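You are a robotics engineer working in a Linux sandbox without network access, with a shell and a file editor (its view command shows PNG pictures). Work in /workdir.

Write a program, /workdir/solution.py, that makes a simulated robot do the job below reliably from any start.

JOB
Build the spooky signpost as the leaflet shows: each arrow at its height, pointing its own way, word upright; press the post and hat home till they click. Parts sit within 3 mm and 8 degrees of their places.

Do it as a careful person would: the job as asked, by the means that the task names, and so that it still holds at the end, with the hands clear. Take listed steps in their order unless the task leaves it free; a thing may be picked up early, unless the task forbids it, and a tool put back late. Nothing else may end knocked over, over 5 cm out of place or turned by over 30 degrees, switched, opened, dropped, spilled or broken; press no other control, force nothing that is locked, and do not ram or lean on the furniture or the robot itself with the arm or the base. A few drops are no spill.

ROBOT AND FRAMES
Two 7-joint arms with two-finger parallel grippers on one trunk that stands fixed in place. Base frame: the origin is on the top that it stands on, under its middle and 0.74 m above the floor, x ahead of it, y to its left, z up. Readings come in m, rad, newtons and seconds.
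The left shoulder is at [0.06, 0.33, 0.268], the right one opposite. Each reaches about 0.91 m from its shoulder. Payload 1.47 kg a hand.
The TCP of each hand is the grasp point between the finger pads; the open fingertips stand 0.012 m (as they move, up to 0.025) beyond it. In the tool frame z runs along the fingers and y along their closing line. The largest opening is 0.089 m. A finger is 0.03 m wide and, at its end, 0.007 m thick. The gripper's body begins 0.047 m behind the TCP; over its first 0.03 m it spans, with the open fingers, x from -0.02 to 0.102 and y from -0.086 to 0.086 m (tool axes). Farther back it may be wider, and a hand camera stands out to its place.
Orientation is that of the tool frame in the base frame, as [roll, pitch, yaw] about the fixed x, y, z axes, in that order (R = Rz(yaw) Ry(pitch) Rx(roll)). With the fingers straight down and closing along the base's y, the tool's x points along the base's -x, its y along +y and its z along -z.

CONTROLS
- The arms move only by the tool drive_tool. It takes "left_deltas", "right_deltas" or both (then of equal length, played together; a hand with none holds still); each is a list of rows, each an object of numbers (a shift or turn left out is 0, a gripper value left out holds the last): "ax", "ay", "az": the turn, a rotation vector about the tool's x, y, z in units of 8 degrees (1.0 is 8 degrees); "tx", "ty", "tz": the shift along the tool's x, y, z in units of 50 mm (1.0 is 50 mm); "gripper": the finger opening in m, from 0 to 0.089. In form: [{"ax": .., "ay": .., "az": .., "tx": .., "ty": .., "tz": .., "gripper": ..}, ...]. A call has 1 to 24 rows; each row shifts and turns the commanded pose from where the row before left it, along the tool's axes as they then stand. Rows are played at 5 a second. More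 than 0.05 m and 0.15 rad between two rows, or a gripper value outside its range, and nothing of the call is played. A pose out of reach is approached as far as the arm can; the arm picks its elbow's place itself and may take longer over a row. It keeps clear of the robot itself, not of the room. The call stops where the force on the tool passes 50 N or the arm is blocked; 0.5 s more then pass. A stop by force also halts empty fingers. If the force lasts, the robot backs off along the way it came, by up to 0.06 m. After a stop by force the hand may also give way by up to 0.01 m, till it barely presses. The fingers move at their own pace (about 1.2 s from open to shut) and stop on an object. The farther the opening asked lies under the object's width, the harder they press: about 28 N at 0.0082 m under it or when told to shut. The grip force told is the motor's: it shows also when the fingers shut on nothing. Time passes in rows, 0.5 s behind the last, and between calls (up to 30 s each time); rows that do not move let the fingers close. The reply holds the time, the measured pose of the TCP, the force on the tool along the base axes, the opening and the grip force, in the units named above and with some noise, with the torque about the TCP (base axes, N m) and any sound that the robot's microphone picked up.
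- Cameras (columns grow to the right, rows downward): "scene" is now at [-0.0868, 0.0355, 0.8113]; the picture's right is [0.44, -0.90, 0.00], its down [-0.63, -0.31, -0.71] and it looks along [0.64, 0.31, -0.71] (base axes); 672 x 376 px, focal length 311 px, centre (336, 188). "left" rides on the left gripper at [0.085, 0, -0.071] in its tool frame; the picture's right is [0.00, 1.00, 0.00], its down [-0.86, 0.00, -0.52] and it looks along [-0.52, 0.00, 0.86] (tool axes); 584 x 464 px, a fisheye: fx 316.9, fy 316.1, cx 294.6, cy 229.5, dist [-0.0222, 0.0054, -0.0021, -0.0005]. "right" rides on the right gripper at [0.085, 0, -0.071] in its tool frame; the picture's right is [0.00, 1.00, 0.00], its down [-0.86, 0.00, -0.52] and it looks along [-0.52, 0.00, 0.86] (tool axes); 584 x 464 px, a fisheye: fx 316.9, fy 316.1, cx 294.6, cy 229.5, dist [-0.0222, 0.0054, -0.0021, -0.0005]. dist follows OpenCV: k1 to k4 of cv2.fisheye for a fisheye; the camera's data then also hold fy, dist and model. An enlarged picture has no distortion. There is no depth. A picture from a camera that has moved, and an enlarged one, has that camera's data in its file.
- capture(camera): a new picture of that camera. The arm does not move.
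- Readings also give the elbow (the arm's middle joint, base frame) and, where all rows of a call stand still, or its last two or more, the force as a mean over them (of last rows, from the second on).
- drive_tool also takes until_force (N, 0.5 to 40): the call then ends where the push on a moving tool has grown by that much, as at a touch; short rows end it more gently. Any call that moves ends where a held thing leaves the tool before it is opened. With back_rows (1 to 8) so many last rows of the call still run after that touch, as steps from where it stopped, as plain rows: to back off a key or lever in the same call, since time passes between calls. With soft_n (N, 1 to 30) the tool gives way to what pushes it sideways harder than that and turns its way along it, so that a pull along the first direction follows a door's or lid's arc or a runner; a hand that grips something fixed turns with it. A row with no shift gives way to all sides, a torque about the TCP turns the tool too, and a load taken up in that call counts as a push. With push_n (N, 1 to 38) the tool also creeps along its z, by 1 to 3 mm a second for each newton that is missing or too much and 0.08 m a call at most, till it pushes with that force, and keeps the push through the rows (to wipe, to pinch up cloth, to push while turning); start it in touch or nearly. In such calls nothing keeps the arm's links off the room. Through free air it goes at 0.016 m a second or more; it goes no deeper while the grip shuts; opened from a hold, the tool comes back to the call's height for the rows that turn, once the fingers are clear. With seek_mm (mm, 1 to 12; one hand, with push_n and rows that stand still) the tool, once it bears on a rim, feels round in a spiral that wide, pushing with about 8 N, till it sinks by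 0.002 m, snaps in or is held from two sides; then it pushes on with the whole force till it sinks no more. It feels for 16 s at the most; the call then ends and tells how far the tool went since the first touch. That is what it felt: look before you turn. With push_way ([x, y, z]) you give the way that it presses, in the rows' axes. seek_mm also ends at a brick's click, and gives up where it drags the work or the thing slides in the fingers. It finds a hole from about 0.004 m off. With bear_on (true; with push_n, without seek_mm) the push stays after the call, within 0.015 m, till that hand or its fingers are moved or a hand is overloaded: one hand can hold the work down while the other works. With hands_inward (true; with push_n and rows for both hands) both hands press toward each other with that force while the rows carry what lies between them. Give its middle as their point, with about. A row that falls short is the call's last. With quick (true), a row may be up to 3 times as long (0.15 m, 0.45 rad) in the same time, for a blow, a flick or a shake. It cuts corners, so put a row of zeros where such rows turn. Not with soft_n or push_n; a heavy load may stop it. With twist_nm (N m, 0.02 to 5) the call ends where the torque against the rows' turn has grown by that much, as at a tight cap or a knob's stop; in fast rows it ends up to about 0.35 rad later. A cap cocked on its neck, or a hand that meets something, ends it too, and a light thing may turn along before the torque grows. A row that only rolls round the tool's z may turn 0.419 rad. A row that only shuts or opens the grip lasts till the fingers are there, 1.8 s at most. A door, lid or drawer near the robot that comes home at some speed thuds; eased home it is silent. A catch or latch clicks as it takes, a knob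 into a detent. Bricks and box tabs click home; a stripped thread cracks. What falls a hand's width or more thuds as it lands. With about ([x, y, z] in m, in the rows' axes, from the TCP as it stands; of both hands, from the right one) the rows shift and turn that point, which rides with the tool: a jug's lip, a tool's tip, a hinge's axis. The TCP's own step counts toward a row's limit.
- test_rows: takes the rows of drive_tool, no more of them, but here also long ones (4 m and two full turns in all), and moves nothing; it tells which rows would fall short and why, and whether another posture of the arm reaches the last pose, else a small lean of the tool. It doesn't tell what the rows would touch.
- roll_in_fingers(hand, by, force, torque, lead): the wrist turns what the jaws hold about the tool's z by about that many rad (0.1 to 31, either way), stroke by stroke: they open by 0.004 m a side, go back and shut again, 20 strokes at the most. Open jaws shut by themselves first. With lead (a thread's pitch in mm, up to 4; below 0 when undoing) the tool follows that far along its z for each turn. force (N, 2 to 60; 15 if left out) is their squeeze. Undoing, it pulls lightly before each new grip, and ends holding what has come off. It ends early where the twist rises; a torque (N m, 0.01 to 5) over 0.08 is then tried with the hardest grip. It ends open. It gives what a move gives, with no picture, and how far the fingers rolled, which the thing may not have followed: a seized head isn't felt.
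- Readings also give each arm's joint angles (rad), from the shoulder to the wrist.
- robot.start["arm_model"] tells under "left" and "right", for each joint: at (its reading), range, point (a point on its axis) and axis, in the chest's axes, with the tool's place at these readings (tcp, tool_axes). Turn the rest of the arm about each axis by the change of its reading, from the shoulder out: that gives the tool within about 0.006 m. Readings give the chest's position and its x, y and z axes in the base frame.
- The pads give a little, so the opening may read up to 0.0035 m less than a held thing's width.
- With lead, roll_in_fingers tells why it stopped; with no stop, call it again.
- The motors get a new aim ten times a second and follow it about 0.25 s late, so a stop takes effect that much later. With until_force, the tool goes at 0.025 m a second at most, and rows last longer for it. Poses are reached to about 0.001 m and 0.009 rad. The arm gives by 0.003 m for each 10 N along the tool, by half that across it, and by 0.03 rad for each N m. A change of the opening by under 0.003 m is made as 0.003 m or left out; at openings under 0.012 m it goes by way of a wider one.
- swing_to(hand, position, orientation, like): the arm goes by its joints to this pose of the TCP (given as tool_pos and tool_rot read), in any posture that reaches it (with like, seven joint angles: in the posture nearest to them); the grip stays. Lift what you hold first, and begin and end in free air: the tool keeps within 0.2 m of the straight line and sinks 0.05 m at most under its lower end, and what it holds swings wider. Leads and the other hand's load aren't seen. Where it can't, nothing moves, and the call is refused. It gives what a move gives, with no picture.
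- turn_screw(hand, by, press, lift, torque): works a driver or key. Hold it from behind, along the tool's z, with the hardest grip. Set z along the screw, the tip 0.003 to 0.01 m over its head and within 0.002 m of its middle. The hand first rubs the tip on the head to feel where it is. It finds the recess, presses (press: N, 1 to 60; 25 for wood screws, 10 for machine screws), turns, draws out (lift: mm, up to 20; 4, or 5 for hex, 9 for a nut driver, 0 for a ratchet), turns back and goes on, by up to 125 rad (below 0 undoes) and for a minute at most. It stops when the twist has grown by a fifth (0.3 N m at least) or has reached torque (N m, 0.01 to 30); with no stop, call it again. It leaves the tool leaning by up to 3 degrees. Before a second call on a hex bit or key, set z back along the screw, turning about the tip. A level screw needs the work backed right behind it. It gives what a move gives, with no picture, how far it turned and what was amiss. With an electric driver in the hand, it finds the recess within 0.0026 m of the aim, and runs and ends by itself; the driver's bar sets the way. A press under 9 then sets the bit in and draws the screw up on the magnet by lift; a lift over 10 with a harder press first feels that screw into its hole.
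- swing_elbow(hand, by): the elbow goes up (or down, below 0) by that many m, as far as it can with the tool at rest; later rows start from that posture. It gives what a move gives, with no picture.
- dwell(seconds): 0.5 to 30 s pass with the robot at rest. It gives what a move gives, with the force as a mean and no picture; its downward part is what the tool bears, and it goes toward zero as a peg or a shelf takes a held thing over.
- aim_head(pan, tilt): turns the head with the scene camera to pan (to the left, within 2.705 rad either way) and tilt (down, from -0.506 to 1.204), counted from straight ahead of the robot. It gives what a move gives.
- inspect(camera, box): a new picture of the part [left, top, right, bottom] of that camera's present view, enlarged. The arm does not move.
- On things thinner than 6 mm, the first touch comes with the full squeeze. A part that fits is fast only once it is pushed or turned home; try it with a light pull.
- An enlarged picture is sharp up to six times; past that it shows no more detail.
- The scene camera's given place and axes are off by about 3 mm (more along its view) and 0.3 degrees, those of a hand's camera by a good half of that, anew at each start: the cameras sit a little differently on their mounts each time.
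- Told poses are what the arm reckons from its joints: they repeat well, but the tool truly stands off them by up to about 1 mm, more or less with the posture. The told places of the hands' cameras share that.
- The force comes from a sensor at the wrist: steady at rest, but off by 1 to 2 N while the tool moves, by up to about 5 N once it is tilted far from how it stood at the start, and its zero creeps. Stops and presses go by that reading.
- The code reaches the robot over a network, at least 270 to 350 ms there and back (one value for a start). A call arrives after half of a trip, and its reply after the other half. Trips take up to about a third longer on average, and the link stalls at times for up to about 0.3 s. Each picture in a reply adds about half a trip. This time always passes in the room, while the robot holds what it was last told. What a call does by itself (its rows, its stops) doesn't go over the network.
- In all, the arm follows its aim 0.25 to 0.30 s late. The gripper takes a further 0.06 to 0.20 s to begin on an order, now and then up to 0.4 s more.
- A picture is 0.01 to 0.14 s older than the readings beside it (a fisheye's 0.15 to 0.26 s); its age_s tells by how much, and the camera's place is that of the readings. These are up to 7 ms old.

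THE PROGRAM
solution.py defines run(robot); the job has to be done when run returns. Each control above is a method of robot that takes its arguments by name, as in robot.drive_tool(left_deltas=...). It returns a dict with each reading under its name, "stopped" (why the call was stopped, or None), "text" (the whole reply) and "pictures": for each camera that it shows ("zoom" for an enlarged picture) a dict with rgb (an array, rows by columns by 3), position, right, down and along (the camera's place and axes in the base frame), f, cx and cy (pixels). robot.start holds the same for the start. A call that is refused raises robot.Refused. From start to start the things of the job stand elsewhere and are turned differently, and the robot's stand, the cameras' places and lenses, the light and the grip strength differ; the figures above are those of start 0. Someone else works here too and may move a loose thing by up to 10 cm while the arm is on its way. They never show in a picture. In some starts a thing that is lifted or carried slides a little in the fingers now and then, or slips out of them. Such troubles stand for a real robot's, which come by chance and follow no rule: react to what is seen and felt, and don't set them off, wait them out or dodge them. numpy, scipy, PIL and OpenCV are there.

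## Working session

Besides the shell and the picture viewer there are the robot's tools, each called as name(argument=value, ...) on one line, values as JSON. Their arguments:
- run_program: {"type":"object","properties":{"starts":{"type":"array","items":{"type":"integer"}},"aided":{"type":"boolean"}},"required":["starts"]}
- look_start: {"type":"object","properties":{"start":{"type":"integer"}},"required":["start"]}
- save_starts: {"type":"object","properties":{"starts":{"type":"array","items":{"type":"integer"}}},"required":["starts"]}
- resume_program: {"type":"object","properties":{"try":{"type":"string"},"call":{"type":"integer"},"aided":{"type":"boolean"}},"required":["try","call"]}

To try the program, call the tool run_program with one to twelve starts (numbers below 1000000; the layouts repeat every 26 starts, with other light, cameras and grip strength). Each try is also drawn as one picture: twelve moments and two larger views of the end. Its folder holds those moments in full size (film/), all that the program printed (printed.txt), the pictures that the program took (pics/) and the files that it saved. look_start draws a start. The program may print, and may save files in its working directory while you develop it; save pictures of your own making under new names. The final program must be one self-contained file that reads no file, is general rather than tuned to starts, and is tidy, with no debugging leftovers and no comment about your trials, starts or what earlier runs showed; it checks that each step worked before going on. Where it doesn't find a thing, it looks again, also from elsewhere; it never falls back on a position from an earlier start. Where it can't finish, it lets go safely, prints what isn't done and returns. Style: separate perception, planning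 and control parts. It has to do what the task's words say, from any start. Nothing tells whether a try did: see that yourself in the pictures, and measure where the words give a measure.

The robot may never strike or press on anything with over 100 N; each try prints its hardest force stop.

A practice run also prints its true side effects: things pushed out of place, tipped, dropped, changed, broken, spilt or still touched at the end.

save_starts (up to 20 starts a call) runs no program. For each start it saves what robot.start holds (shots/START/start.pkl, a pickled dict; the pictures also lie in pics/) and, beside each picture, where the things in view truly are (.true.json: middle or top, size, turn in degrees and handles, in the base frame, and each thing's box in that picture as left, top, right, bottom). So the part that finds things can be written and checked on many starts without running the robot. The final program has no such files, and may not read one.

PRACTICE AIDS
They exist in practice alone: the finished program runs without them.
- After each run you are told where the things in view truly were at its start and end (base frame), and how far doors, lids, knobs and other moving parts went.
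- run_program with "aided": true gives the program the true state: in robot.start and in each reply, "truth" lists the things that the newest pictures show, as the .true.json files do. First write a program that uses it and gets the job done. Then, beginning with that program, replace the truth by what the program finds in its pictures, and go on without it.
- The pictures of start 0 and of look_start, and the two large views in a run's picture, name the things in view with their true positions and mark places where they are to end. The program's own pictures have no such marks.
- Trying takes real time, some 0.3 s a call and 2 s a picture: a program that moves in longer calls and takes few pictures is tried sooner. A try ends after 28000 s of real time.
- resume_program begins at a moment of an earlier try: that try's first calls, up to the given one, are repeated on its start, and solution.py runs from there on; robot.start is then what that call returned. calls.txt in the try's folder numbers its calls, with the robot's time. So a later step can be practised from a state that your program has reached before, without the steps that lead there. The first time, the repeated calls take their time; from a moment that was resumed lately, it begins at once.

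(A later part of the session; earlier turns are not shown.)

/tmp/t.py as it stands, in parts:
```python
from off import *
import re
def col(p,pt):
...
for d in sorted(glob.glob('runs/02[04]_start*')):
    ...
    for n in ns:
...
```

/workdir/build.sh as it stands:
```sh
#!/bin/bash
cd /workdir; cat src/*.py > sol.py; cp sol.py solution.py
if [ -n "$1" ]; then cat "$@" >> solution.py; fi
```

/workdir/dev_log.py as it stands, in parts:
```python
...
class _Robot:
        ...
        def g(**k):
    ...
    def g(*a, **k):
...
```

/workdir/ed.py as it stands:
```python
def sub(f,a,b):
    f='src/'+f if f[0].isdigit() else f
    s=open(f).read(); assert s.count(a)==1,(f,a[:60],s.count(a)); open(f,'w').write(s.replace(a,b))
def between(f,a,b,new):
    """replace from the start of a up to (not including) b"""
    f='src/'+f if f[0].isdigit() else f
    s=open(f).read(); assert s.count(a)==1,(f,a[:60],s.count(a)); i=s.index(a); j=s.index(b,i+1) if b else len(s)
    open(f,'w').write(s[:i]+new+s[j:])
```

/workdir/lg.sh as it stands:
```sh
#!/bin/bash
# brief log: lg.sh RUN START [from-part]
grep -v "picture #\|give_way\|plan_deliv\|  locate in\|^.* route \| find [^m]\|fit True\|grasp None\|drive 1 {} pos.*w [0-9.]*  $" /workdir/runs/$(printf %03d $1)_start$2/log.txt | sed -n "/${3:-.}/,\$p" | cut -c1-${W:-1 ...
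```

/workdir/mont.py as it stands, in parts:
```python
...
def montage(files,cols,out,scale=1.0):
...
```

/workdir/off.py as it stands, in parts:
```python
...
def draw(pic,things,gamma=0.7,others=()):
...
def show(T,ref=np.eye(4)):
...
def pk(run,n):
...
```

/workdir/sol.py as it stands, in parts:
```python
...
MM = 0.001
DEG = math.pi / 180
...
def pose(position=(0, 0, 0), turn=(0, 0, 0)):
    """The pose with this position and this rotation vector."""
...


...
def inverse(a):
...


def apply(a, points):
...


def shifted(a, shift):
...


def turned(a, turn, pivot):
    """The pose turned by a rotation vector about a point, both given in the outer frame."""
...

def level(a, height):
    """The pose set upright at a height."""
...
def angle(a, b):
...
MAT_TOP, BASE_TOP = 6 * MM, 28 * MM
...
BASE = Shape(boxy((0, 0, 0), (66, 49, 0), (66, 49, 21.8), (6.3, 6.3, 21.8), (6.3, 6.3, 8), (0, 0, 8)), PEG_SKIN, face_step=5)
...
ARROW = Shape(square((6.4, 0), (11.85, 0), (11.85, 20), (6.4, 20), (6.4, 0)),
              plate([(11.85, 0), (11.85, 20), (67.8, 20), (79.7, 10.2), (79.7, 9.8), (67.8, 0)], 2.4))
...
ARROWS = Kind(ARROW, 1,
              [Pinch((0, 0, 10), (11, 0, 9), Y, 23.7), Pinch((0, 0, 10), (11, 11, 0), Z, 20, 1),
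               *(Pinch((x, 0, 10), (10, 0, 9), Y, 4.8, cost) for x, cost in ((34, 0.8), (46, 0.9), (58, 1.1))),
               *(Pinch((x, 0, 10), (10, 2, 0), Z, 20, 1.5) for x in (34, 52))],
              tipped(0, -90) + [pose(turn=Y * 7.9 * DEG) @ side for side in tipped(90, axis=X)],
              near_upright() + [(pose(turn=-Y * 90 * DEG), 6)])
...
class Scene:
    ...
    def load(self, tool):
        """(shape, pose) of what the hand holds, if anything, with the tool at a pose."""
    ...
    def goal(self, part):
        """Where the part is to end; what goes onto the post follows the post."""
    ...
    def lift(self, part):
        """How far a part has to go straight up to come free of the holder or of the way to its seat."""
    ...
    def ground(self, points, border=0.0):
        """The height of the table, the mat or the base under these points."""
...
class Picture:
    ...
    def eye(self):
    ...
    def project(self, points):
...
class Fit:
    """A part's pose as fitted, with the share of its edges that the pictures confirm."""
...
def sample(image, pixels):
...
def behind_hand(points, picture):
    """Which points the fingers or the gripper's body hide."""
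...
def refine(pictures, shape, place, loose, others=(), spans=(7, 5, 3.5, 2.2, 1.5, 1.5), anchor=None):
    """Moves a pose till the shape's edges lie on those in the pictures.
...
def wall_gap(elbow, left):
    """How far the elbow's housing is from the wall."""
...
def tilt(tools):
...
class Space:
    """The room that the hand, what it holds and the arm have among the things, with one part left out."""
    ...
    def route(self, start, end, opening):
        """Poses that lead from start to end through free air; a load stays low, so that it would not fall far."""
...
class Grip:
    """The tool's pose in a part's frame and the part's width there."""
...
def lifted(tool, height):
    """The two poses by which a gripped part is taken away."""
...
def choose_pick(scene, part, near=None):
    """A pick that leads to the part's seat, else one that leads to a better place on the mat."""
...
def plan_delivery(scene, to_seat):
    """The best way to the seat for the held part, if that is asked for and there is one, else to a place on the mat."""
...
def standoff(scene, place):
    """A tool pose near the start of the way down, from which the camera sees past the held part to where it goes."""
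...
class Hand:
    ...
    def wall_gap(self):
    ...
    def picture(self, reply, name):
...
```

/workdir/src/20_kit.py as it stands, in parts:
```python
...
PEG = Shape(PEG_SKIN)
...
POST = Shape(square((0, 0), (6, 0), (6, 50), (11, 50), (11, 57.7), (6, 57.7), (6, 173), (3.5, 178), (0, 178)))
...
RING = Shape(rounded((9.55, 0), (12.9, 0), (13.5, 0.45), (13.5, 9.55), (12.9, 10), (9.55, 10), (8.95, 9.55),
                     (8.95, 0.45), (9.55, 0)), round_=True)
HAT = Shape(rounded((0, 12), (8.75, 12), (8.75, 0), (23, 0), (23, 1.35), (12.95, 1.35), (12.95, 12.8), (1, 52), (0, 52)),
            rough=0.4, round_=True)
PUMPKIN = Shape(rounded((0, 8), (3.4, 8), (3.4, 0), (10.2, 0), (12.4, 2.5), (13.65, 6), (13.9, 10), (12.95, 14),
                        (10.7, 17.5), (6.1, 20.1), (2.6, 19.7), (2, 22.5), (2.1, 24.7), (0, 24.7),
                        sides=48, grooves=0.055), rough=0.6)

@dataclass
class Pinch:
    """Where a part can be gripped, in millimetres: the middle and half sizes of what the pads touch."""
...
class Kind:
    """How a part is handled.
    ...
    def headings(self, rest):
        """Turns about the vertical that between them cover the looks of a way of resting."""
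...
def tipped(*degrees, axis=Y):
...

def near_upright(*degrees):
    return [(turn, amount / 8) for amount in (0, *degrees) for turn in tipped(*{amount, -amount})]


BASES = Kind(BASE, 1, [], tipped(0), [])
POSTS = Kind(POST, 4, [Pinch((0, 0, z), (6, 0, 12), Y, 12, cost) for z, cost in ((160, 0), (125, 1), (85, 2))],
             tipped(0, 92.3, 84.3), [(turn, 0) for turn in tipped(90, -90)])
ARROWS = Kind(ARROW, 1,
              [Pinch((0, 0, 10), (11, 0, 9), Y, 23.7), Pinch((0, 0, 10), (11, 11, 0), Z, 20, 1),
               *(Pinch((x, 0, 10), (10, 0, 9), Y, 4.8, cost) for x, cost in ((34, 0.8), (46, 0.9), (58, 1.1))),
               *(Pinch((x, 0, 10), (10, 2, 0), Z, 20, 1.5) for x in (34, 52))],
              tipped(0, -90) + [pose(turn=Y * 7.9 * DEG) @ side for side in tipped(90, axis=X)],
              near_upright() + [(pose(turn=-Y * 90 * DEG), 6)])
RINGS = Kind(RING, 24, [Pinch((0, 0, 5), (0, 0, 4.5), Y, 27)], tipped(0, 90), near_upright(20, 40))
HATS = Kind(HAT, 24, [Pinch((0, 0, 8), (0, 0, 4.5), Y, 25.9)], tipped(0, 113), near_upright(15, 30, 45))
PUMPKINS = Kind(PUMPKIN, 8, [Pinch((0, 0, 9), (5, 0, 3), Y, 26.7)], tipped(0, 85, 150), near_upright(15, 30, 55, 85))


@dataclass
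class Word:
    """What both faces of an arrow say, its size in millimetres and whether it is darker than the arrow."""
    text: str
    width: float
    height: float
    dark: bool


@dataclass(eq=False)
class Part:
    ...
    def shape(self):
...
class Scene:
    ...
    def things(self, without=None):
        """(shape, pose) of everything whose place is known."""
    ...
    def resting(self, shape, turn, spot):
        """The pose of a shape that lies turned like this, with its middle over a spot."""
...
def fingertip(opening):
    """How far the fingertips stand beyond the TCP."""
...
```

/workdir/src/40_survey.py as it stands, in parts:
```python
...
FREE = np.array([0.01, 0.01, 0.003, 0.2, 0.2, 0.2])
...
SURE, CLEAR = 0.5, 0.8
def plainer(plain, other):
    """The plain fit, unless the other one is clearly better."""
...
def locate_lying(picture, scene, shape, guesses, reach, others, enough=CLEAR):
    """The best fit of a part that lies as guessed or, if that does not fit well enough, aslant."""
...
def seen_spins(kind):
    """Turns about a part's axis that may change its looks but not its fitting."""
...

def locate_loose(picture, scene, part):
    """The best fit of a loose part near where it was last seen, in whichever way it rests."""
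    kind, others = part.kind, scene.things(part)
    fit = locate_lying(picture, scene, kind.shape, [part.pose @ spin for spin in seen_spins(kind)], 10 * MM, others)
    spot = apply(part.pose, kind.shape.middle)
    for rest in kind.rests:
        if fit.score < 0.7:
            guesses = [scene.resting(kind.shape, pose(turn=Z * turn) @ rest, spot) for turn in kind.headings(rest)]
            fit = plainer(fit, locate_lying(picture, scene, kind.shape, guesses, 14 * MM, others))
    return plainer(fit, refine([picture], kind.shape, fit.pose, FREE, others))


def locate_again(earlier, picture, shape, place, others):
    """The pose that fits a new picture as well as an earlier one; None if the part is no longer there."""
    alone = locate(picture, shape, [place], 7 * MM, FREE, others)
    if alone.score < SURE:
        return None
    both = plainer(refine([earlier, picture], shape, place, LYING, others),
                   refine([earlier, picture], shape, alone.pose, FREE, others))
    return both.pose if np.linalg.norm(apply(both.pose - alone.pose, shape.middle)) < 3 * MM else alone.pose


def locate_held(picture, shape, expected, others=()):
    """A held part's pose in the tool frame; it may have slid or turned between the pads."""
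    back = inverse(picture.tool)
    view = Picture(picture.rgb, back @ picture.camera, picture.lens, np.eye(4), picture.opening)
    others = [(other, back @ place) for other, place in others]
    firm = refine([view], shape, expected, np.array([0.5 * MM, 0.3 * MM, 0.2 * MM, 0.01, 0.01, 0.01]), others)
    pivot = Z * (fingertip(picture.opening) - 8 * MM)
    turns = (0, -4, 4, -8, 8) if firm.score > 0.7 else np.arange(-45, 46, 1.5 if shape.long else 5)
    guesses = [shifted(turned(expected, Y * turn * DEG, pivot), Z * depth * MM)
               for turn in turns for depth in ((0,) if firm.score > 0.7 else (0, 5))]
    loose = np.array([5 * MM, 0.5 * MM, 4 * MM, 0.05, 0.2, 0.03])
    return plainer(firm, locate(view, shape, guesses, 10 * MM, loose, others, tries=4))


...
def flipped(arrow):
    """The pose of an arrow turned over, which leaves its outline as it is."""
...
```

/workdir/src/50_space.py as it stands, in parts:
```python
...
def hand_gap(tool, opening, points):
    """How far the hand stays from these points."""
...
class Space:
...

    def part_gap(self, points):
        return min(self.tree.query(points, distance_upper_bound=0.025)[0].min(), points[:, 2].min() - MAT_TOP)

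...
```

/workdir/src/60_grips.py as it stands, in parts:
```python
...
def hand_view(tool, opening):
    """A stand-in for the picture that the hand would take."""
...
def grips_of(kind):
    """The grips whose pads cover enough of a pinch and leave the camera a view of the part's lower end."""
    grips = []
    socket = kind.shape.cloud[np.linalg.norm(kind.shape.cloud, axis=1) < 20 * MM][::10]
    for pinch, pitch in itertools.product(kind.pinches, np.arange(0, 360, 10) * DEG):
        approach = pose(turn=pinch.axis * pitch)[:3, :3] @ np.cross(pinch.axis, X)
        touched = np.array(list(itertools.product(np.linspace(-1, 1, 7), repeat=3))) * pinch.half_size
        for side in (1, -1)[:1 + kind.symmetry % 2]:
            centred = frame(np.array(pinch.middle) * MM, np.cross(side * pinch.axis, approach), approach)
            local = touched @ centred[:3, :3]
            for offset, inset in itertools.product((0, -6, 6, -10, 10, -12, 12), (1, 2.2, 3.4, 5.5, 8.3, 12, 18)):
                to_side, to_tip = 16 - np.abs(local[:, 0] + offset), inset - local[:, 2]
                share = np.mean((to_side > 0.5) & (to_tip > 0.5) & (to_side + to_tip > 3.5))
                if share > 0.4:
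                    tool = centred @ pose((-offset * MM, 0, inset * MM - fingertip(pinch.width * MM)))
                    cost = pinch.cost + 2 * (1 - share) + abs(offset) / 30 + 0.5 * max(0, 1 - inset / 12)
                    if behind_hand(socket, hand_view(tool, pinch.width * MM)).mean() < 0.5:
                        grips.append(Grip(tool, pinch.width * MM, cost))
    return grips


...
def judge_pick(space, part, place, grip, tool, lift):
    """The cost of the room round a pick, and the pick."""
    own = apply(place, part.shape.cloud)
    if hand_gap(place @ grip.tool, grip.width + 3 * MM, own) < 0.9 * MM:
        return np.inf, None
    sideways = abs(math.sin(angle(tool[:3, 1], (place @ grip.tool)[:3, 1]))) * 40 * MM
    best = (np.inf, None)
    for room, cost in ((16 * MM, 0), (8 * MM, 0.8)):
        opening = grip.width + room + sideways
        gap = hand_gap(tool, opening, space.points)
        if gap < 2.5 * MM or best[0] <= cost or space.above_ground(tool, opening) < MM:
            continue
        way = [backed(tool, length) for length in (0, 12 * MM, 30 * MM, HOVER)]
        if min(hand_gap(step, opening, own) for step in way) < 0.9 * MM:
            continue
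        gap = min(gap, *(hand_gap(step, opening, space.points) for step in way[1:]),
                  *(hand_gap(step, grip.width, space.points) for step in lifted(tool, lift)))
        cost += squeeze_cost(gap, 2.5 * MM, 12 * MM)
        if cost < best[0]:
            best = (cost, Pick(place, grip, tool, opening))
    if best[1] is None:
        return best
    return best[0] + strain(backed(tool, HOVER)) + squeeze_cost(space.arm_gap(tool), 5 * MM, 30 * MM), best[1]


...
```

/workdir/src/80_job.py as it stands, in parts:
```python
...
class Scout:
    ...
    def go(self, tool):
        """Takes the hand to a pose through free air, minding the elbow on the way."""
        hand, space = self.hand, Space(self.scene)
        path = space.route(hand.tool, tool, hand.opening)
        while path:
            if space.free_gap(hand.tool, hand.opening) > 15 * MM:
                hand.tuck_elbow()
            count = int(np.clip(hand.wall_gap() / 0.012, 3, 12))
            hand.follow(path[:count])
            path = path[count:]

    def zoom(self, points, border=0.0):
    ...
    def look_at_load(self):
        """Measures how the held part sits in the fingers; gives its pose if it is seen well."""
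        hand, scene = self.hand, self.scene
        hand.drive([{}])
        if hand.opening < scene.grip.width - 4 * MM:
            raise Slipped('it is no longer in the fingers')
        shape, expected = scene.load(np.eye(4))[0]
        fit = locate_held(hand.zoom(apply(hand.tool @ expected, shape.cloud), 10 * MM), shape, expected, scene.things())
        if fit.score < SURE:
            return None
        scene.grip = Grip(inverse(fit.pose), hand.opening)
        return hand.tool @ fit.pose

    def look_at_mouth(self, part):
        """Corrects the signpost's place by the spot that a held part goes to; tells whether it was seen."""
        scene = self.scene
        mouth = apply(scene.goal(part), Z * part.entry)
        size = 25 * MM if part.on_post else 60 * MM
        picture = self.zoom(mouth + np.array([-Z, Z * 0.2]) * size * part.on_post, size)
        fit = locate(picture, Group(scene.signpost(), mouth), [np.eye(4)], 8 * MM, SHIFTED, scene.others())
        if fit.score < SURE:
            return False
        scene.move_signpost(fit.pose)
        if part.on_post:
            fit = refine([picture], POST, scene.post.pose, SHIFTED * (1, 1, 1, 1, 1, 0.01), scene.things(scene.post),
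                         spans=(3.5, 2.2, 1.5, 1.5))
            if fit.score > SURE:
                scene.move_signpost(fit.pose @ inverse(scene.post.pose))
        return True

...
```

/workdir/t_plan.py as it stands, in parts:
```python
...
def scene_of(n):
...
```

```bash
cd /workdir && echo $PYTHONPATH | head -c 200; cp /tmp/t.py t_tmp.py; python t_tmp.py;  W=150 ./lg.sh 24 88 "1595.0 c971 choose_pick" | grep -v "drive [0-9] {'until" | head -14; grep -B1 "1534.2 c934 locate_held\|1546.0 c939 locate_held\|1454.9 c888 locate_held" runs/024_start88/log.txt | cut -c1-60;  grep -B12 " 791.4 c510" runs/024_start90/log.txt | cut -c1-170;  sed -n '505,515p' runs/024_start90/calls.txt | cut -c1-120
```

```text
20 53  #22 0.50 r-g 0.00 b-g -0.01 g 0.17
20 54  #22 0.99 r-g -0.19 b-g -0.44 g -0.81
20 56  #25 0.98 r-g -0.17 b-g -0.46 g -0.83
20 57  #22 0.97 r-g -0.20 b-g -0.44 g -0.79
20 58  #22 0.98 r-g -0.18 b-g -0.42 g -0.80
20 59  #24 0.99 r-g -0.17 b-g -0.21 g -0.49
24 86  #29 0.98 r-g -0.17 b-g -0.47 g -0.85
24 87  #29 0.98 r-g -0.18 b-g -0.48 g -0.86
24 88  #32 0.99 r-g -0.18 b-g -0.36 g -0.70 #56 0.83 r-g 0.01 b-g -0.06 g -1.21 #92 0.81 r-g 0.02 b-g -0.07 g -1.39
24 89  #29 0.98 r-g -0.18 b-g -0.33 g -0.61
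24 90  #29 0.99 r-g -0.19 b-g -0.35 g -0.63
24 91  #29 0.97 r-g -0.18 b-g -0.46 g -0.85
1595.0 c971 choose_pick w5 open 21 tilt 50 cost 0.9 inpart [53.9  0.  19.5] ypr[180. -40. 180.] (0.2s)
1613.0 c983 locate_held 0.85 change [-0.5  0.1  0.7] ypr[-0.1  0.3 -0.1] ERR[-1.1  0.4 -0. ] tilt 89.6/90.0 (0.3s)
1625.6 c988 locate_held 0.90 change [-0.1 -0.   0.1] ypr[-0. -0. -0.] ERR[-1.3  0.5 -0.2] tilt 0.2/0.0 (0.3s)
1625.6 c989 look_at_mouth True post ERR[-2.2 -0.3  0. ] tilt 0.2/0.0 (0.1s)
1665.7 c1017 locate_held 0.91 change [ 0. -0.  0.] ypr[ 0.  -0.   0.1] ERR[-1.5  0.3 -0.1] tilt 0.3/0.0 (0.2s)
1665.7 c1017 lower True at [ 0.6  0.7 -0.2] slide 0 (0.4s)
1681.9 c1027 look_at_seat [-0.5  0.3  0.4] ypr[0.  1.2 1. ]ERR[-1.   0.5  0.7] tilt 1.6/1.0 (0.5s)
1681.9 c1027 check True (0.5s)
1681.9 c1027 ===== first ring
1689.3 c1031 locate_loose 0.99 [606.5 323.    6.1] ypr[ 0.  -0.2 -0.2] ERR[-1.5  0.   0.1] tilt 0.3/0.0 (0.2s)
1689.3 c1031 choose_pick w27 open 43 tilt 0 cost 0.9 inpart [ 0.   0.  26.1] ypr[180.   0. 180.] (0.9s)
1706.5 c1038 look_again [606.4 323.1   6.2] ypr[ 0.  -0.1  0. ] ERR[-1.6  0.1  0.2] tilt 0.1/0.0 (0.4s)
1706.5 c1038 choose_pick w27 open 43 tilt 0 cost 0.9 inpart [ 0.   0.  26.1] ypr[180.   0. 180.] (0.5s)
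1724.0 c1048 locate_held 0.95 change [-1.2  0.1  0. ] ypr[-0.  -0.1  0.2] ERR[-1.6  0.6 -0.4] tilt 0.4/0.0 (0.4s)
1454.9 c888 picture #128 (0.0s)
1454.9 c888 locate_held 0.91 change [0.1 0.  2. ] ypr[-0.1  
--
1534.2 c934 picture #134 (0.0s)
1534.2 c934 locate_held 0.35 change [ 12.1   9.  -18.7] ypr[
--
1546.0 c939 picture #135 (0.0s)
1546.0 c939 locate_held 0.38 change [  1.2  -9.  -10.1] ypr[
 760.9 c491   locate in look_at_mouth group 0.86 shift[0.2 0.4 0. ] turn 0.07
 760.9 c491 look_at_mouth True post ERR[-0.5  0.9  0.2] tilt 0.1/0.0 (0.2s)
 770.6 c497 give_way at [ 0.1  0.1 39.7] F [ 0.   0.  -0.2] (0.0s)
 773.7 c499 give_way at [ 0.5 -0.2 36.2] F [ 0.   0.2 -0.2] (0.0s)
 776.8 c501 give_way at [ 0.5 -0.2 32.2] F [0.  0.3 0.1] (0.0s)
 779.9 c503 give_way at [ 0.3 -0.1 27.7] F [0.  0.3 0.2] (0.0s)
 783.2 c505 give_way at [ 0.3 -0.2  5.1] F [-0.1 -0.1  0. ] (0.0s)
 784.2 c507 picture #82 (0.0s)
 784.2 c507 locate_held 0.97 change [-0.  0.  0.] ypr[0.  0.  0.1] ERR[-0.2  1.2  0.3] tilt 0.2/0.0 (0.3s)
 784.2 c507 lower True at [-0.6  0.2  5.1] slide 5 (0.4s)
 786.5 c508 fit True (1.8s)
 788.3 c509 route n 9 load 0 top 258 rises at 66 from end (0.0s)
 791.4 c510    drive_tool q [-0.15, -0.79, -0.26, 2.72, 0.09, 0.83, 2.47] wall 0.014 aside 62  off [-0.3 -1.8 -0.1]
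505 783.2 s drive_tool
506 784.2 s drive_tool
507 784.6 s inspect
508 786.5 s drive_tool
509 788.3 s drive_tool
510 791.4 s drive_tool
511 791.7 s inspect
512 792.4 s inspect
513 793.7 s drive_tool
514 795.4 s swing_to
515 797.7 s drive_tool
```

```bash
cd /workdir && python - <<'E'
from off import *
ims=[]
for n in (128,133,134,135,138):
    p=pk((24,88),n);sc=p.scene;th=sc.load(p.tool) or [(ARROW,sc.parts[2].pose)]
    ims.append(cv2.resize(draw(p,th,.8),(600,600)))
montage(ims,3,'v/a.png',.8)
E
grep -A14 "1514.8 c921 choose_pick" runs/024_start88/log.txt | cut -c1-150
```

```text
1514.8 c921 choose_pick w5 open 21 tilt 50 cost 0.9 inpart [53.9  0.  19.5] ypr[180. -40. 180.] (0.2s)
1517.5 c922 route n 1 load 0 top 107 rises at -1 from end (0.0s)
1531.1 c931   drive 1 {} pos [469.3 272.2  72.2] F [ 0.4 -0.5  0.4] w 4.8  
1531.1 c931 grasp None (1.2s)
1534.2 c934 picture #134 (0.0s)
1534.2 c934 locate_held 0.35 change [ 12.1   9.  -18.7] ypr[  0.1 -21.   -0.6] ERR[ 0.4 -8.8 30.9] tilt 110.7/90.0 (0.7s)
1534.2 c934 plan_delivery final False slide 0 tilt 50 (0.3s)
1534.2 c934 route n 30 load 1 top 112 rises at -1 from end (0.1s)
1546.0 c939 picture #135 (0.0s)
1546.0 c939 locate_held 0.38 change [  1.2  -9.  -10.1] ypr[ 0.2 -1.7  0.5] ERR[ 7.6 -1.7 26.1] tilt 91.8/91.0 (0.7s)
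1556.7 c946 give_way at [ 1.5 -0.4 20.5] F [0.4 0.8 1.3] (0.0s)
1560.9 c949 give_way at [ 1.4 -0.7 15.3] F [ 1.6 -0.7  1.2] (0.0s)
1564.0 c951 give_way at [ 1.6 -1.3 12.4] F [1.  0.  0.8] (0.0s)
1568.1 c954 give_way at [ 1.8 -1.6  8.2] F [ 1.1 -0.9  1.4] (0.0s)
1572.3 c957 give_way at [ 1.9 -2.   4.4] F [ 1.2 -0.6  1.3] (0.0s)
```

View /workdir/v/a.png

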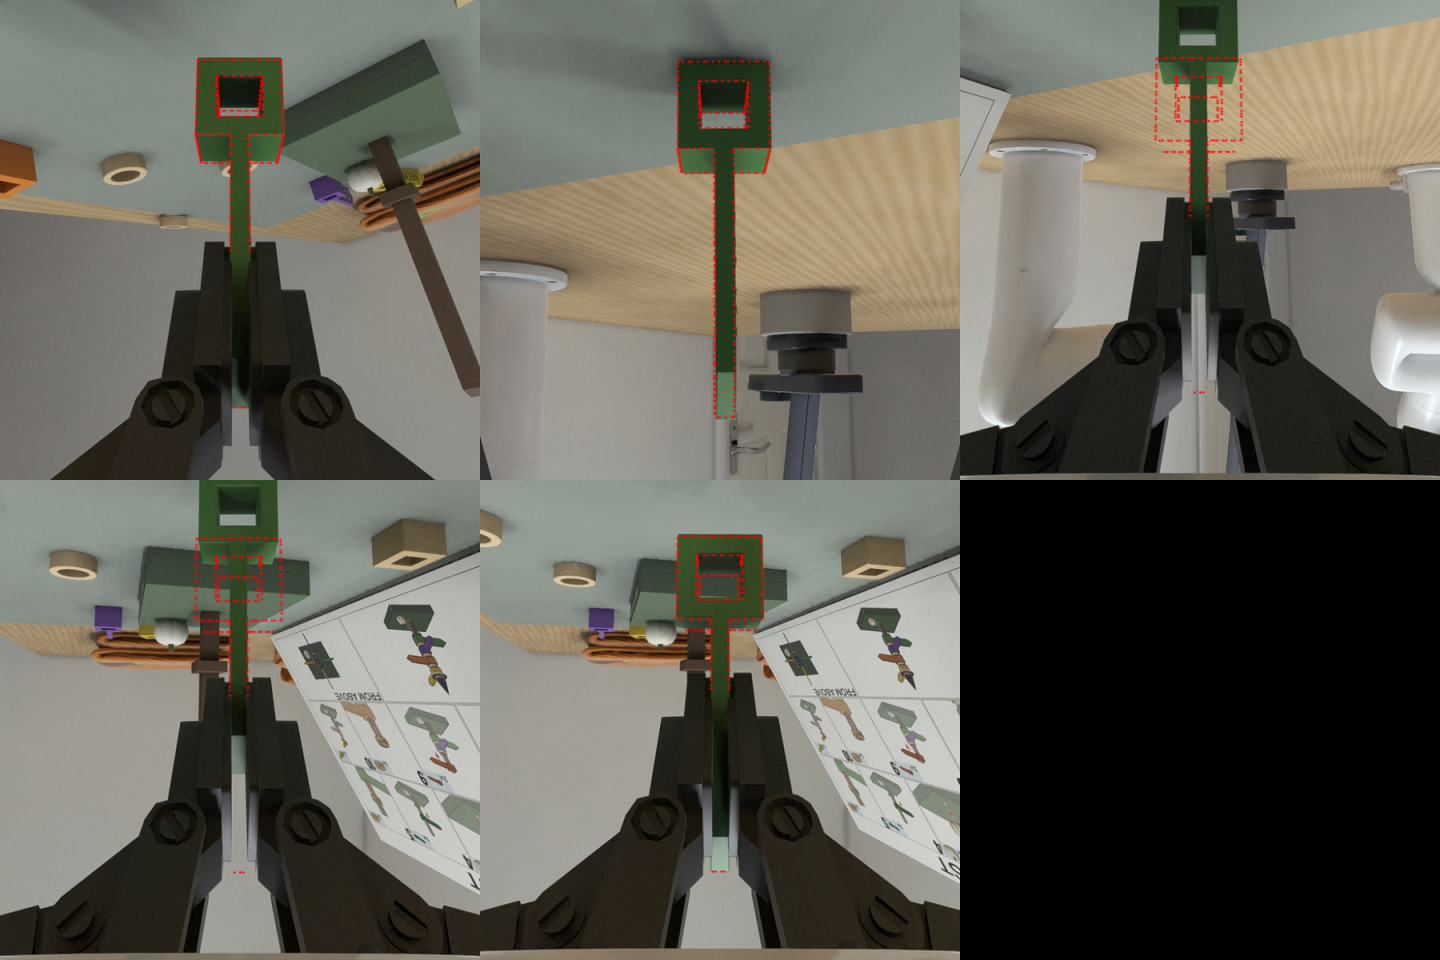

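```bash
cd /workdir && python - <<'E'
from ed import *
between('40_survey.py',"def locate_loose(","def locate_again(",'''def stem_mistaken(picture, place):
    """Whether a pumpkin's fit takes its socket for its green stem or the other way round."""
    stem_faces_camera = apply(inverse(place), picture.eye)[2] > PUMPKIN.middle[2]
    spot = PEG.cloud[:1] * 0 + Z * 23.5 * MM * stem_faces_camera
    tone = np.log(cv2.GaussianBlur(picture.rgb, (0, 0), 2) + np.float32(4)) @ np.float32((-1, 2, -1))
    end, body = (np.median(sample(tone, picture.project(apply(place, points))[None])) for points in (spot, PUMPKIN.cloud))
    return (end - body > 0.22) != stem_faces_camera


def locate_loose(picture, scene, part):
    """The best fit of a loose part near where it was last seen, in whichever way it rests."""
    kind, others = part.kind, scene.things(part)

    def vetted(fit):
        return Fit(fit.pose, fit.score / 2) if kind is PUMPKINS and stem_mistaken(picture, fit.pose) else fit
    fit = vetted(locate_lying(picture, scene, kind.shape, [part.pose @ spin for spin in seen_spins(kind)], 10 * MM, others))
    spot = apply(part.pose, kind.shape.middle)
    for rest in kind.rests:
        if fit.score < 0.9:
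            guesses = [scene.resting(kind.shape, pose(turn=Z * turn) @ rest, spot) for turn in kind.headings(rest)]
            fit = plainer(fit, vetted(locate_lying(picture, scene, kind.shape, guesses, 14 * MM, others)))
    return plainer(fit, refine([picture], kind.shape, fit.pose, FREE, others))


''')
sub('40_survey.py',"    spot = PEG.cloud[:1] * 0 + Z * 23.5 * MM * stem_faces_camera\n","    spot = [Z * 23.5 * MM * stem_faces_camera]\n")
between('40_survey.py',"    pivot = Z * (fingertip(picture.opening) - 8 * MM)","    loose = np.array([5 * MM",'''    pivot, down = Z * (fingertip(picture.opening) - 8 * MM), back[:3, 2] * (-1, 0, -1)
    if firm.score > 0.7:
        turns, sags = (0, -4, 4, -8, 8), (0,)
    else:
        turns, sags = (np.arange(-44, 45, 2), (0, 6, 13, 20, 28)) if shape.long else (np.arange(-45, 46, 5), (0, 5))
    guesses = [shifted(turned(expected, Y * turn * DEG, pivot), down * sag * MM) for turn in turns for sag in sags]
''')
sub('20_kit.py',"tipped(0, 85, 150), near_upright(15, 30, 55, 85))","tipped(0, 85, 121, 140, 180),\n                near_upright(15, 30, 40) + [(turn, 20) for turn in tipped(85, -85)])")
between('80_job.py',"        fit = locate_held(hand.zoom(","    def look_at_mouth",'''        for border in (10 * MM, 35 * MM):
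            fit = locate_held(hand.zoom(apply(hand.tool @ expected, shape.cloud), border), shape, expected, scene.things())
            if fit.score > SURE:
                scene.grip = Grip(inverse(fit.pose), hand.opening)
                return hand.tool @ fit.pose
        return None

''')
sub('80_job.py',"count = int(np.clip(hand.wall_gap() / 0.012, 3, 12))","count = int(np.clip((hand.wall_gap() - 0.02) / 0.012, 2, 12))")
E
./build.sh; cat > t_tmp.py <<'E'
from off import *
import time
for n in (32,45,49,56,60,84,88,92,96):
    p=pk((24,88),n);sc=p.scene;t0=time.time();f=locate_loose(p,sc,sc.pumpkin);t=[t for t in p.truth if 'pumpkin' in t['name']][0]
    print(n,'%.2f'%f.score,(apply(f.pose,PUMPKIN.middle)-t['centre'])*1000,'tilt %.0f/%.0f'%(angle(f.pose[:3,2],Z)/DEG,t['tilt']),'%.1fs'%(time.time()-t0))
for n in (134,135):
    p=pk((24,88),n);sc=p.scene;t0=time.time();sh,e=sc.load(np.eye(4))[0];f=locate_held(p,sh,e,sc.things());print(n,f.score,show(f.pose,e),time.time()-t0)
E
python t_tmp.py
```

```text
32 0.99 [-2.04  0.37 -0.56] tilt 0/0 0.3s
45 0.89 [-1.08  0.47 -0.15] tilt 140/140 4.4s
49 0.92 [-1.41  0.2   0.54] tilt 140/140 3.2s
56 0.87 [-1.06  0.44  0.11] tilt 140/140 5.2s
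60 0.89 [-0.4   0.34  0.2 ] tilt 178/180 4.5s
84 0.92 [-1.5  -0.91  0.59] tilt 121/140 2.7s
88 0.88 [-1.38  0.34 -0.24] tilt 122/121 4.6s
92 0.82 [-0.54  0.12  0.06] tilt 140/140 5.4s
96 0.90 [-0.68  0.7  -0.31] tilt 85/85 2.2s
134 0.8534560255212815 [-24.67  -0.01  -5.8 ] ypr [-0.02 -0.11 -0.07] 1.4733011722564697
135 0.7973719491710556 [-24.32  -0.03  -5.02] ypr [-0.05 -1.1  -0.17] 1.410202980041504
```

```bash
cd /workdir && sed -i 's/        if fit.score < 0.9:/        if fit.score < 0.93:/' src/40_survey.py && ./build.sh && cat > t_rec.py <<'E'
import t_plan
from t_plan import *
def rest_after(sc,p,place):
    t=angle(place[:3,2],Z)/DEG;spot=apply(place,p.shape.middle)
    if t<46: return sc.resting(p.shape,level(place,0),spot)
    return sc.resting(p.shape,place,spot)
def case(seed,which):
    rng=t_plan.rng=np.random.default_rng(seed);sc=scene_of(seed%26)
    k=which[rng.integers(len(which))]
    for p in sc.parts[:k]: p.pose=sc.goal(p);p.done=True
    p=sc.parts[k];a=p.pose[:3,3].copy();sp=Space(sc,p)
    rests=list(p.kind.rests)
    while True:
        r=rng.integers(1,len(rests)) if rng.random()<.8 else 0
        spot=a+(sc.base[:3,3]-a)*rng.uniform(0,1)+rng.normal(0,.03,3)
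        pl=sc.resting(p.shape,pose(turn=Z*rng.uniform(0,7))@rests[r],spot);fl=False
        if p.kind is ARROWS and rng.random()<.5: pl=flipped(pl);fl=True
        pts=apply(pl,p.shape.cloud);g=sc.ground(pts)
        if cKDTree(np.concatenate([apply(q,s.cloud) for s,q in sc.things(p) if s is not BASE])).query(pts)[0].min()>.002 and (np.mean(g==BASE_TOP) in (0,1)) and -.2<apply(inverse(sc.board),spot)[1] and apply(inverse(sc.board),pts)[:,1].max()<.122 and not(k==0 and r==0): break
    p.pose=pl;return sc,p,'%d %s rest%d%s at %s'%(seed,p.name,r,'F' if fl else '',(apply(inverse(sc.board),spot)[:2]*1000).round())
if __name__=='__main__':
  which=[int(c) for c in sys.argv[1]]
  for seed in range(int(sys.argv[2]),int(sys.argv[3])):
    sc,p,o=case(seed,which);t0=time.time()
    for step in range(5):
        try:
            pick=choose_pick(sc,p);sc.held,sc.grip=p,pick.grip;a=lifted(pick.tool,sc.lift(p))[1];p.pose=None
            pl=plan_delivery(sc,True);b=standoff(sc,pl);sp=Space(sc);r=sp.route(a,b,pick.grip.width);sc.held=None
            o+=' | t%.0f>%.0f top%.0f %s'%(tilt(pick.tool)/DEG,tilt(pl.part@pick.grip.tool)/DEG,max(map(sp.load_height,r))*1000,'SEAT' if pl.target.final else 'lay%.0f'%(angle(pl.part[:3,2],Z)/DEG))
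            if pl.target.final: break
            p.pose=rest_after(sc,p,pl.part)
        except Trouble as e: o+=' | FAIL %s'%e;break
    else: o+=' LOOP'
    print(o,'%.0fs'%(time.time()-t0),flush=True)
E
export OMP_NUM_THREADS=1 OPENBLAS_NUM_THREADS=1; (timeout 560 python t_rec.py 2468 0 40 > /tmp/a 2>&1 &  timeout 560 python t_rec.py 0011399 100 150 > /tmp/b 2>&1; wait); cat /tmp/a /tmp/b
```

```text
0 yellow arrow rest0F at [ 91. -48.] | t20>70 top77 lay90 | t40>50 top214 SEAT 24s
1 purple arrow rest1F at [ 140. -119.] | t40>50 top214 SEAT 11s
2 orange arrow rest2F at [-137.    1.] | FAIL there is no way to grip it 3s
3 green arrow rest1F at [-44.  17.] | t50>40 top214 SEAT 2s
4 orange arrow rest2F at [-156. -102.] | FAIL there is no way to grip it 2s
5 green arrow rest1F at [-120.  -25.] | t50>40 top214 SEAT 2s
6 yellow arrow rest1F at [157.  -3.] | t48>50 top214 SEAT 16s
7 purple arrow rest2 at [  43. -150.] | t38>60 top60 lay90 | t40>50 top214 SEAT 4s
8 yellow arrow rest2F at [165.   3.] | t28>70 top126 lay90 | t44>50 top214 SEAT 15s
9 orange arrow rest1F at [-243. -143.] | t64>30 top214 SEAT 8s
10 orange arrow rest1 at [-156. -120.] | t50>40 top214 SEAT 5s
11 green arrow rest0 at [-98.   7.] | t10>10 top214 SEAT 1s
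12 purple arrow rest2F at [ 163. -137.] | t49>50 top60 lay90 | t36>60 top214 SEAT 5s
13 green arrow rest1F at [-110.   -7.] | t40>50 top214 SEAT 2s
14 orange arrow rest2F at [ -86. -127.] | t28>70 top60 lay90 | t56>40 top214 SEAT 8s
15 orange arrow rest0 at [-117.  -46.] | t10>10 top214 SEAT 4s
16 orange arrow rest1F at [-24. -31.] | t60>30 top214 SEAT 4s
17 green arrow rest1F at [-103.  -48.] | t50>40 top214 SEAT 2s
18 yellow arrow rest2 at [181.  21.] | t49>50 top97 lay90 | t40>50 top214 SEAT 7s
19 purple arrow rest2F at [113. -39.] | FAIL there is no way to grip it 2s
20 purple arrow rest1F at [98. 10.] | t36>60 top214 SEAT 12s
21 orange arrow rest0 at [-160.  -17.] | t10>10 top214 SEAT 1s
22 purple arrow rest1 at [ 151. -162.] | t10>10 top59 lay90 | t50>40 top214 SEAT 6s
23 orange arrow rest0F at [-166.  -81.] | FAIL there is no way to grip it 2s
24 orange arrow rest2 at [-111.  -24.] | FAIL there is no way to grip it 2s
25 green arrow rest2F at [-157.   23.] | t28>70 top67 lay90 | t44>50 top214 SEAT 8s
26 yellow arrow rest2 at [219.  14.] | t28>70 top95 lay90 | t40>50 top214 SEAT 8s
27 yellow arrow rest0F at [-12. -10.] | FAIL there is no way to grip it 2s
28 green arrow rest1F at [-183.  -34.] | t50>40 top214 SEAT 2s
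29 green arrow rest1F at [-126.  -16.] | t50>40 top214 SEAT 2s
30 yellow arrow rest0 at [122. -30.] | t10>10 top214 SEAT 7s
31 orange arrow rest1 at [-99. -66.] | t56>40 top214 SEAT 5s
32 orange arrow rest1F at [-105.  -48.] | t0>0 top57 lay90 | t51>40 top214 SEAT 32s
33 orange arrow rest2F at [-49. -83.] | FAIL there is no way to grip it 3s
34 purple arrow rest1 at [  7. -28.] | t10>10 top71 lay90 | t40>50 top214 SEAT 151s
35 green arrow rest1 at [-20.  22.] | t50>40 top214 SEAT 13s
36 orange arrow rest0 at [-222. -117.] | t0>0 top214 SEAT 1s
37 purple arrow rest2F at [ 200. -133.] | t49>50 top47 lay90 | t48>50 top214 SEAT 6s
38 yellow arrow rest2F at [108. -45.] | t38>60 top162 lay90 | t44>50 top214 SEAT 11s
39 orange arrow rest2F at [-150.  -40.] | t48>50 top47 lay90 | t56>40 top214 SEAT 7s
100 hat rest1 at [  21. -140.] | t27>45 top95 lay45 | t0>0 top214 SEAT 23s
101 pumpkin rest0 at [ 43. -23.] | t0>0 top87 SEAT 3s
102 first ring rest1 at [-30. -73.] | t28>60 top214 SEAT 33s
103 hat rest1 at [  37. -135.] | FAIL there is no way to grip it 26s
104 pumpkin rest2 at [-59. -73.] | FAIL there is no way to grip it 6s
105 pumpkin rest3 at [45. 22.] | t10>65 top75 lay85 | t35>50 top60 SEAT 15s
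106 hat rest1 at [ 79. -77.] | t27>45 top60 lay45 | t0>0 top214 SEAT 44s
107 pumpkin rest1 at [-20.  -6.] | t25>25 top69 lay85 | t5>50 top60 lay30 | t10>10 top60 SEAT 36s
108 post rest1 at [-108.   36.] | t52>40 top67 SEAT 2s
109 first ring rest1 at [   5. -178.] | t30>60 top214 SEAT 6s
110 post rest2 at [-52.  63.] | t24>60 top60 SEAT 13s
111 hat rest1 at [ -26. -179.] | t23>45 top56 lay45 | t0>0 top214 SEAT 45s
112 post rest2 at [-100.   51.] | t44>40 top60 SEAT 1s
113 pumpkin rest3 at [ -81. -175.] | t20>35 top57 lay85 | t65>20 top60 SEAT 5s
114 first ring rest1 at [-21. -66.] | t20>70 top214 SEAT 7s
115 post rest1 at [-70.  59.] | t2>0 top60 lay90 | t40>50 top62 SEAT 6s
116 pumpkin rest2 at [69. 85.] | t31>50 top60 lay40 | t10>10 top60 SEAT 5s
117 pumpkin rest4 at [ 13. -24.] | t40>55 top69 lay85 | t35>35 top50 lay15 | t0>0 top61 SEAT 10s
118 pumpkin rest3 at [ 30. -27.] | t10>45 top75 lay85 | t15>40 top58 lay30 | t0>0 top95 SEAT 16s
119 hat rest1 at [-80. -60.] | FAIL there is no way to grip it 39s
120 first ring rest1 at [ 14. -89.] | t20>70 top214 SEAT 8s
121 first ring rest1 at [-7. 25.] | FAIL there is no way to grip it 160s
122 hat rest1 at [-24. -36.] | FAIL there is no way to grip it 28s
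```

```bash
cd /workdir && python - <<'E'
from ed import *
between('20_kit.py',"def near_upright(","@dataclass\nclass Word",'''def near_upright(*degrees):
    return [(turn, amount / 8) for amount in (0, *degrees) for turn in tipped(*{amount, -amount})]


def at_worst(turns, cost=30):
    return [(turn, cost) for turn in turns]


ON_A_SIDE = [pose(turn=Y * 7.9 * DEG) @ side for side in tipped(90, -90, axis=X)]

BASES = Kind(BASE, 1, [], tipped(0), [])
POSTS = Kind(POST, 4, [Pinch((0, 0, z), (6, 0, 12), Y, 12, cost) for z, cost in ((160, 0), (125, 1), (85, 2))],
             tipped(0, 92.3, 84.3), at_worst(tipped(90, -90), 0))
ARROWS = Kind(ARROW, 1,
              [Pinch((0, 0, 10), (11, 0, 9), Y, 23.7), Pinch((0, 0, 10), (11, 11, 0), Z, 20, 1),
               *(Pinch((x, 0, 10), (10, 0, 9), Y, 4.8, cost) for x, cost in ((34, 0.8), (46, 0.9), (58, 1.1))),
               *(Pinch((x, 0, 10), (10, 2, 0), Z, 20, 1.5) for x in (34, 52))],
              [*tipped(0, -90), ON_A_SIDE[0]],
              near_upright() + at_worst(tipped(-90), 6) + at_worst(ON_A_SIDE + tipped(180, axis=X)))
RINGS = Kind(RING, 24, [Pinch((0, 0, 5), (0, 0, 4.5), Y, 27)], tipped(0, 90), near_upright(20, 40, 60))
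HATS = Kind(HAT, 24, [Pinch((0, 0, 8), (0, 0, 4.5), Y, 25.9)], tipped(0, 113),
            near_upright(15, 30, 45) + at_worst(tipped(113, -113)))
PUMPKINS = Kind(PUMPKIN, 8, [Pinch((0, 0, 9), (5, 0, 3), Y, 26.7)], tipped(0, 85, 121, 140, 180),
                near_upright(15, 30, 40) + at_worst(tipped(85, -85), 20) + at_worst(tipped(135, -135)))


''')
sub('50_space.py','''    def part_gap(''','''    def hand_gap(self, tool, opening):
        roughly = hand_gap(tool, opening, self.fewer_points)
        return hand_gap(tool, opening, self.points) if MM < roughly < 0.017 else roughly

    def part_gap(''')
import re
s=open('src/60_grips.py').read()
s=re.sub(r"hand_gap\(([^\n]*?), (opening|opened|grip\.width), space\.points\)",r"space.hand_gap(\1, \2)",s);open('src/60_grips.py','w').write(s)
sub('60_grips.py','''    if hand_gap(place @ grip.tool, grip.width + 3 * MM, own) < 0.9 * MM:
        return np.inf, None
''','')
sub('60_grips.py','''                    if behind_hand(socket, hand_view(tool, pinch.width * MM)).mean() < 0.5:
''','''                    if (behind_hand(socket, hand_view(tool, pinch.width * MM)).mean() < 0.5
                            and hand_gap(tool, (pinch.width + 3) * MM, kind.shape.cloud) > 0.9 * MM):
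''')
E
grep -n "hand_gap" src/60_grips.py | cut -c1-170; ./build.sh; python -c "
from off import *
import time
for k in (POSTS,ARROWS,RINGS,HATS,PUMPKINS):
    t=time.time();print(len(grips_of(k)),time.time()-t)"
export OMP_NUM_THREADS=1 OPENBLAS_NUM_THREADS=1; (timeout 500 python t_rec.py 2468 0 40 > /tmp/a 2>&1 &  timeout 500 python t_rec.py 0011399 100 150 > /tmp/b 2>&1; wait); grep "FAIL\|LOOP\|lay.*lay" /tmp/a; cat /tmp/b
```

```text
66:                            and hand_gap(tool, (pinch.width + 3) * MM, kind.shape.cloud) > 0.9 * MM):
123:            lambda slide: hand_gap(shifted(tools[0], Z * slide), grip.width, post) < 10 * MM, slides))
131:            return min(space.hand_gap(above(height), opening) for opening in (grip.width, opened))
139:        way += [space.hand_gap(backed(above(slide), length * MM), opened) for length in (8, 20, 40)]
159:        gap = space.hand_gap(tool, opening)
163:        if min(hand_gap(step, opening, own) for step in way) < 0.9 * MM:
165:        gap = min(gap, *(space.hand_gap(step, opening) for step in way[1:]),
166:                  *(space.hand_gap(step, grip.width) for step in lifted(tool, lift)))
252:                   key=lambda step: min(space.hand_gap(step, opening), 3 * MM))
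2524 4.173496961593628
15237 26.626714944839478
1760 1.039930820465088
192 3.027674674987793
1756 1.2400953769683838
2 orange arrow rest2F at [-137.    1.] | t8>8 top60 lay90 | t28>70 top54 lay90 | t0>0 top52 lay90 | t0>0 top52 lay90 | t0>0 top52 lay90 LOOP 31s
4 orange arrow rest2F at [-156. -102.] | t2>2 top57 lay90 | t2>2 top52 lay90 | t2>2 top52 lay90 | t2>2 top52 lay90 | t2>2 top52 lay90 LOOP 23s
19 purple arrow rest2F at [113. -39.] | t2>2 top61 lay90 | t28>70 top54 lay90 | t48>50 top214 SEAT 10s
23 orange arrow rest0F at [-166.  -81.] | t0>0 top52 lay180 | t0>0 top43 lay180 | t0>0 top43 lay180 | t0>0 top43 lay180 | t0>0 top43 lay180 LOOP 20s
24 orange arrow rest2 at [-111.  -24.] | t12>12 top57 lay90 | t39>60 top52 lay90 | t50>40 top214 SEAT 12s
27 yellow arrow rest0F at [-12. -10.] | FAIL there is no way to grip it 14s
33 orange arrow rest2F at [-49. -83.] | t18>18 top56 lay90 | t38>60 top51 lay90 | t56>40 top214 SEAT 17s
100 hat rest1 at [  21. -140.] | t27>45 top95 lay45 | t0>0 top214 SEAT 11s
101 pumpkin rest0 at [ 43. -23.] | t0>0 top87 SEAT 3s
102 first ring rest1 at [-30. -73.] | t28>60 top214 SEAT 30s
103 hat rest1 at [  37. -135.] | FAIL there is no way to grip it 3s
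104 pumpkin rest2 at [-59. -73.] | FAIL there is no way to grip it 7s
105 pumpkin rest3 at [45. 22.] | t10>65 top75 lay85 | t35>50 top60 SEAT 9s
106 hat rest1 at [ 79. -77.] | t27>45 top60 lay45 | t0>0 top214 SEAT 7s
107 pumpkin rest1 at [-20.  -6.] | t25>25 top69 lay85 | t5>50 top60 lay30 | t10>10 top60 SEAT 27s
108 post rest1 at [-108.   36.] | t52>40 top67 SEAT 5s
109 first ring rest1 at [   5. -178.] | t30>60 top214 SEAT 4s
110 post rest2 at [-52.  63.] | t24>60 top60 SEAT 9s
111 hat rest1 at [ -26. -179.] | t23>45 top56 lay45 | t0>0 top214 SEAT 7s
112 post rest2 at [-100.   51.] | t44>40 top60 SEAT 1s
113 pumpkin rest3 at [ -81. -175.] | t20>35 top57 lay85 | t65>20 top60 SEAT 5s
114 first ring rest1 at [-21. -66.] | t20>70 top214 SEAT 8s
115 post rest1 at [-70.  59.] | t2>0 top60 lay90 | t40>50 top62 SEAT 5s
116 pumpkin rest2 at [69. 85.] | t31>50 top60 lay40 | t10>10 top60 SEAT 6s
117 pumpkin rest4 at [ 13. -24.] | t40>55 top69 lay85 | t35>35 top50 lay15 | t0>0 top61 SEAT 10s
118 pumpkin rest3 at [ 30. -27.] | t10>45 top75 lay85 | t15>40 top58 lay30 | t0>0 top95 SEAT 14s
119 hat rest1 at [-80. -60.] | FAIL there is no way to grip it 3s
120 first ring rest1 at [ 14. -89.] | t20>70 top214 SEAT 7s
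121 first ring rest1 at [-7. 25.] | FAIL there is no way to grip it 151s
122 hat rest1 at [-24. -36.] | FAIL there is no way to grip it 3s
123 post rest1 at [-17. -76.] | FAIL there is no way to grip it 12s
124 first ring rest0 at [  76. -193.] | t0>0 top214 SEAT 1s
125 post rest1 at [-110.   -4.] | t42>50 top60 SEAT 1s
126 post rest1 at [-121.  -11.] | t42>50 top67 SEAT 1s
127 pumpkin rest4 at [-12. -26.] | t50>45 top64 lay85 | t65>20 top57 SEAT 7s
128 post rest1 at [-77.  28.] | FAIL there is no way to grip it 1s
129 hat rest0 at [ 146. -126.] | t0>0 top214 SEAT 1s
130 hat rest1 at [-27. -69.] | FAIL there is no way to grip it 3s
131 post rest1 at [-111.  104.] | t10>0 top57 lay90 | t40>50 top60 SEAT 10s
132 hat rest1 at [ 11. -91.] | t23>45 top95 lay45 | t0>0 top214 SEAT 8s
133 first ring rest1 at [ 12. -65.] | t30>60 top214 SEAT 10s
134 pumpkin rest2 at [ 48. -22.] | t9>45 top75 lay85 | t15>40 top59 lay30 | t10>10 top60 SEAT 18s
135 post rest1 at [-151.   26.] | t32>60 top64 SEAT 1s
136 hat rest1 at [  -3. -159.] | t43>70 top214 SEAT 1s
137 pumpkin rest3 at [-136.  -49.] | t30>25 top95 lay85 | t15>70 top59 SEAT 13s
138 hat rest1 at [ -82. -109.] | FAIL there is no way to grip it 3s
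139 hat rest1 at [  39. -108.] | t43>70 top214 SEAT 2s
140 first ring rest1 at [-36. -84.] | t30>60 top220 SEAT 4s
141 pumpkin rest1 at [33. 65.] | t26>70 top65 lay40 | t0>0 top61 SEAT 5s
142 hat rest0 at [  54. -100.] | t0>0 top214 SEAT 1s
143 first ring rest0 at [  42. -148.] | t0>0 top214 SEAT 1s
144 pumpkin rest4 at [ 197. -107.] | t50>45 top60 lay85 | t15>40 top58 lay30 | t0>0 top95 SEAT 12s
145 hat rest1 at [-154. -139.] | t43>70 top214 SEAT 1s
146 hat rest1 at [-101. -173.] | t23>45 top55 lay45 | t0>0 top214 SEAT 6s
147 hat rest1 at [ -31. -185.] | t43>70 top214 SEAT 1s
148 pumpkin rest4 at [80. 26.] | t20>25 top60 lay135 | t15>35 top57 lay85 | t15>40 top56 lay30 | t0>0 top95 SEAT 19s
149 pumpkin rest1 at [38. -1.] | t35>50 top60 SEAT 2s
```

```bash
cd /workdir && cat > t_tmp.py <<'E'
from t_rec import *
import collections
G=grips_of(HATS);print(sorted(collections.Counter(round(math.degrees(math.atan2(g.tool[0,2],-g.tool[2,2]))) for g in G).items()))
def top(sc,p):
    im=np.full((560,700,3),255,np.uint8)
    for s,q in sc.things():
        pts=apply(inverse(sc.board)@q,s.cloud)
        for x,y,z in pts[np.argsort(pts[:,2])]: cv2.circle(im,(int(350+x*1400),int(220-y*1400)),1,(0,0,255) if q is p.pose else (int(min(255,z*1300)),120,0),-1)
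    return im
ims=[]
for seed in (103,104,119,123,128,130,138,121):
    sc,p,o=case(seed,[0,0,1,1,3,9,9]);im=top(sc,p);cv2.putText(im,o,(5,550),0,.7,(0,0,0),2);ims.append(im)
montage(ims,4,'v/a.png',.6)
E
python t_tmp.py
```

```text
[(-90, 7), (-80, 7), (-70, 7), (-60, 7), (-50, 7), (-40, 8), (-30, 9), (-20, 11), (-10, 19), (0, 28), (10, 19), (20, 11), (30, 9), (40, 8), (50, 7), (60, 7), (70, 7), (80, 7), (90, 7)]
```

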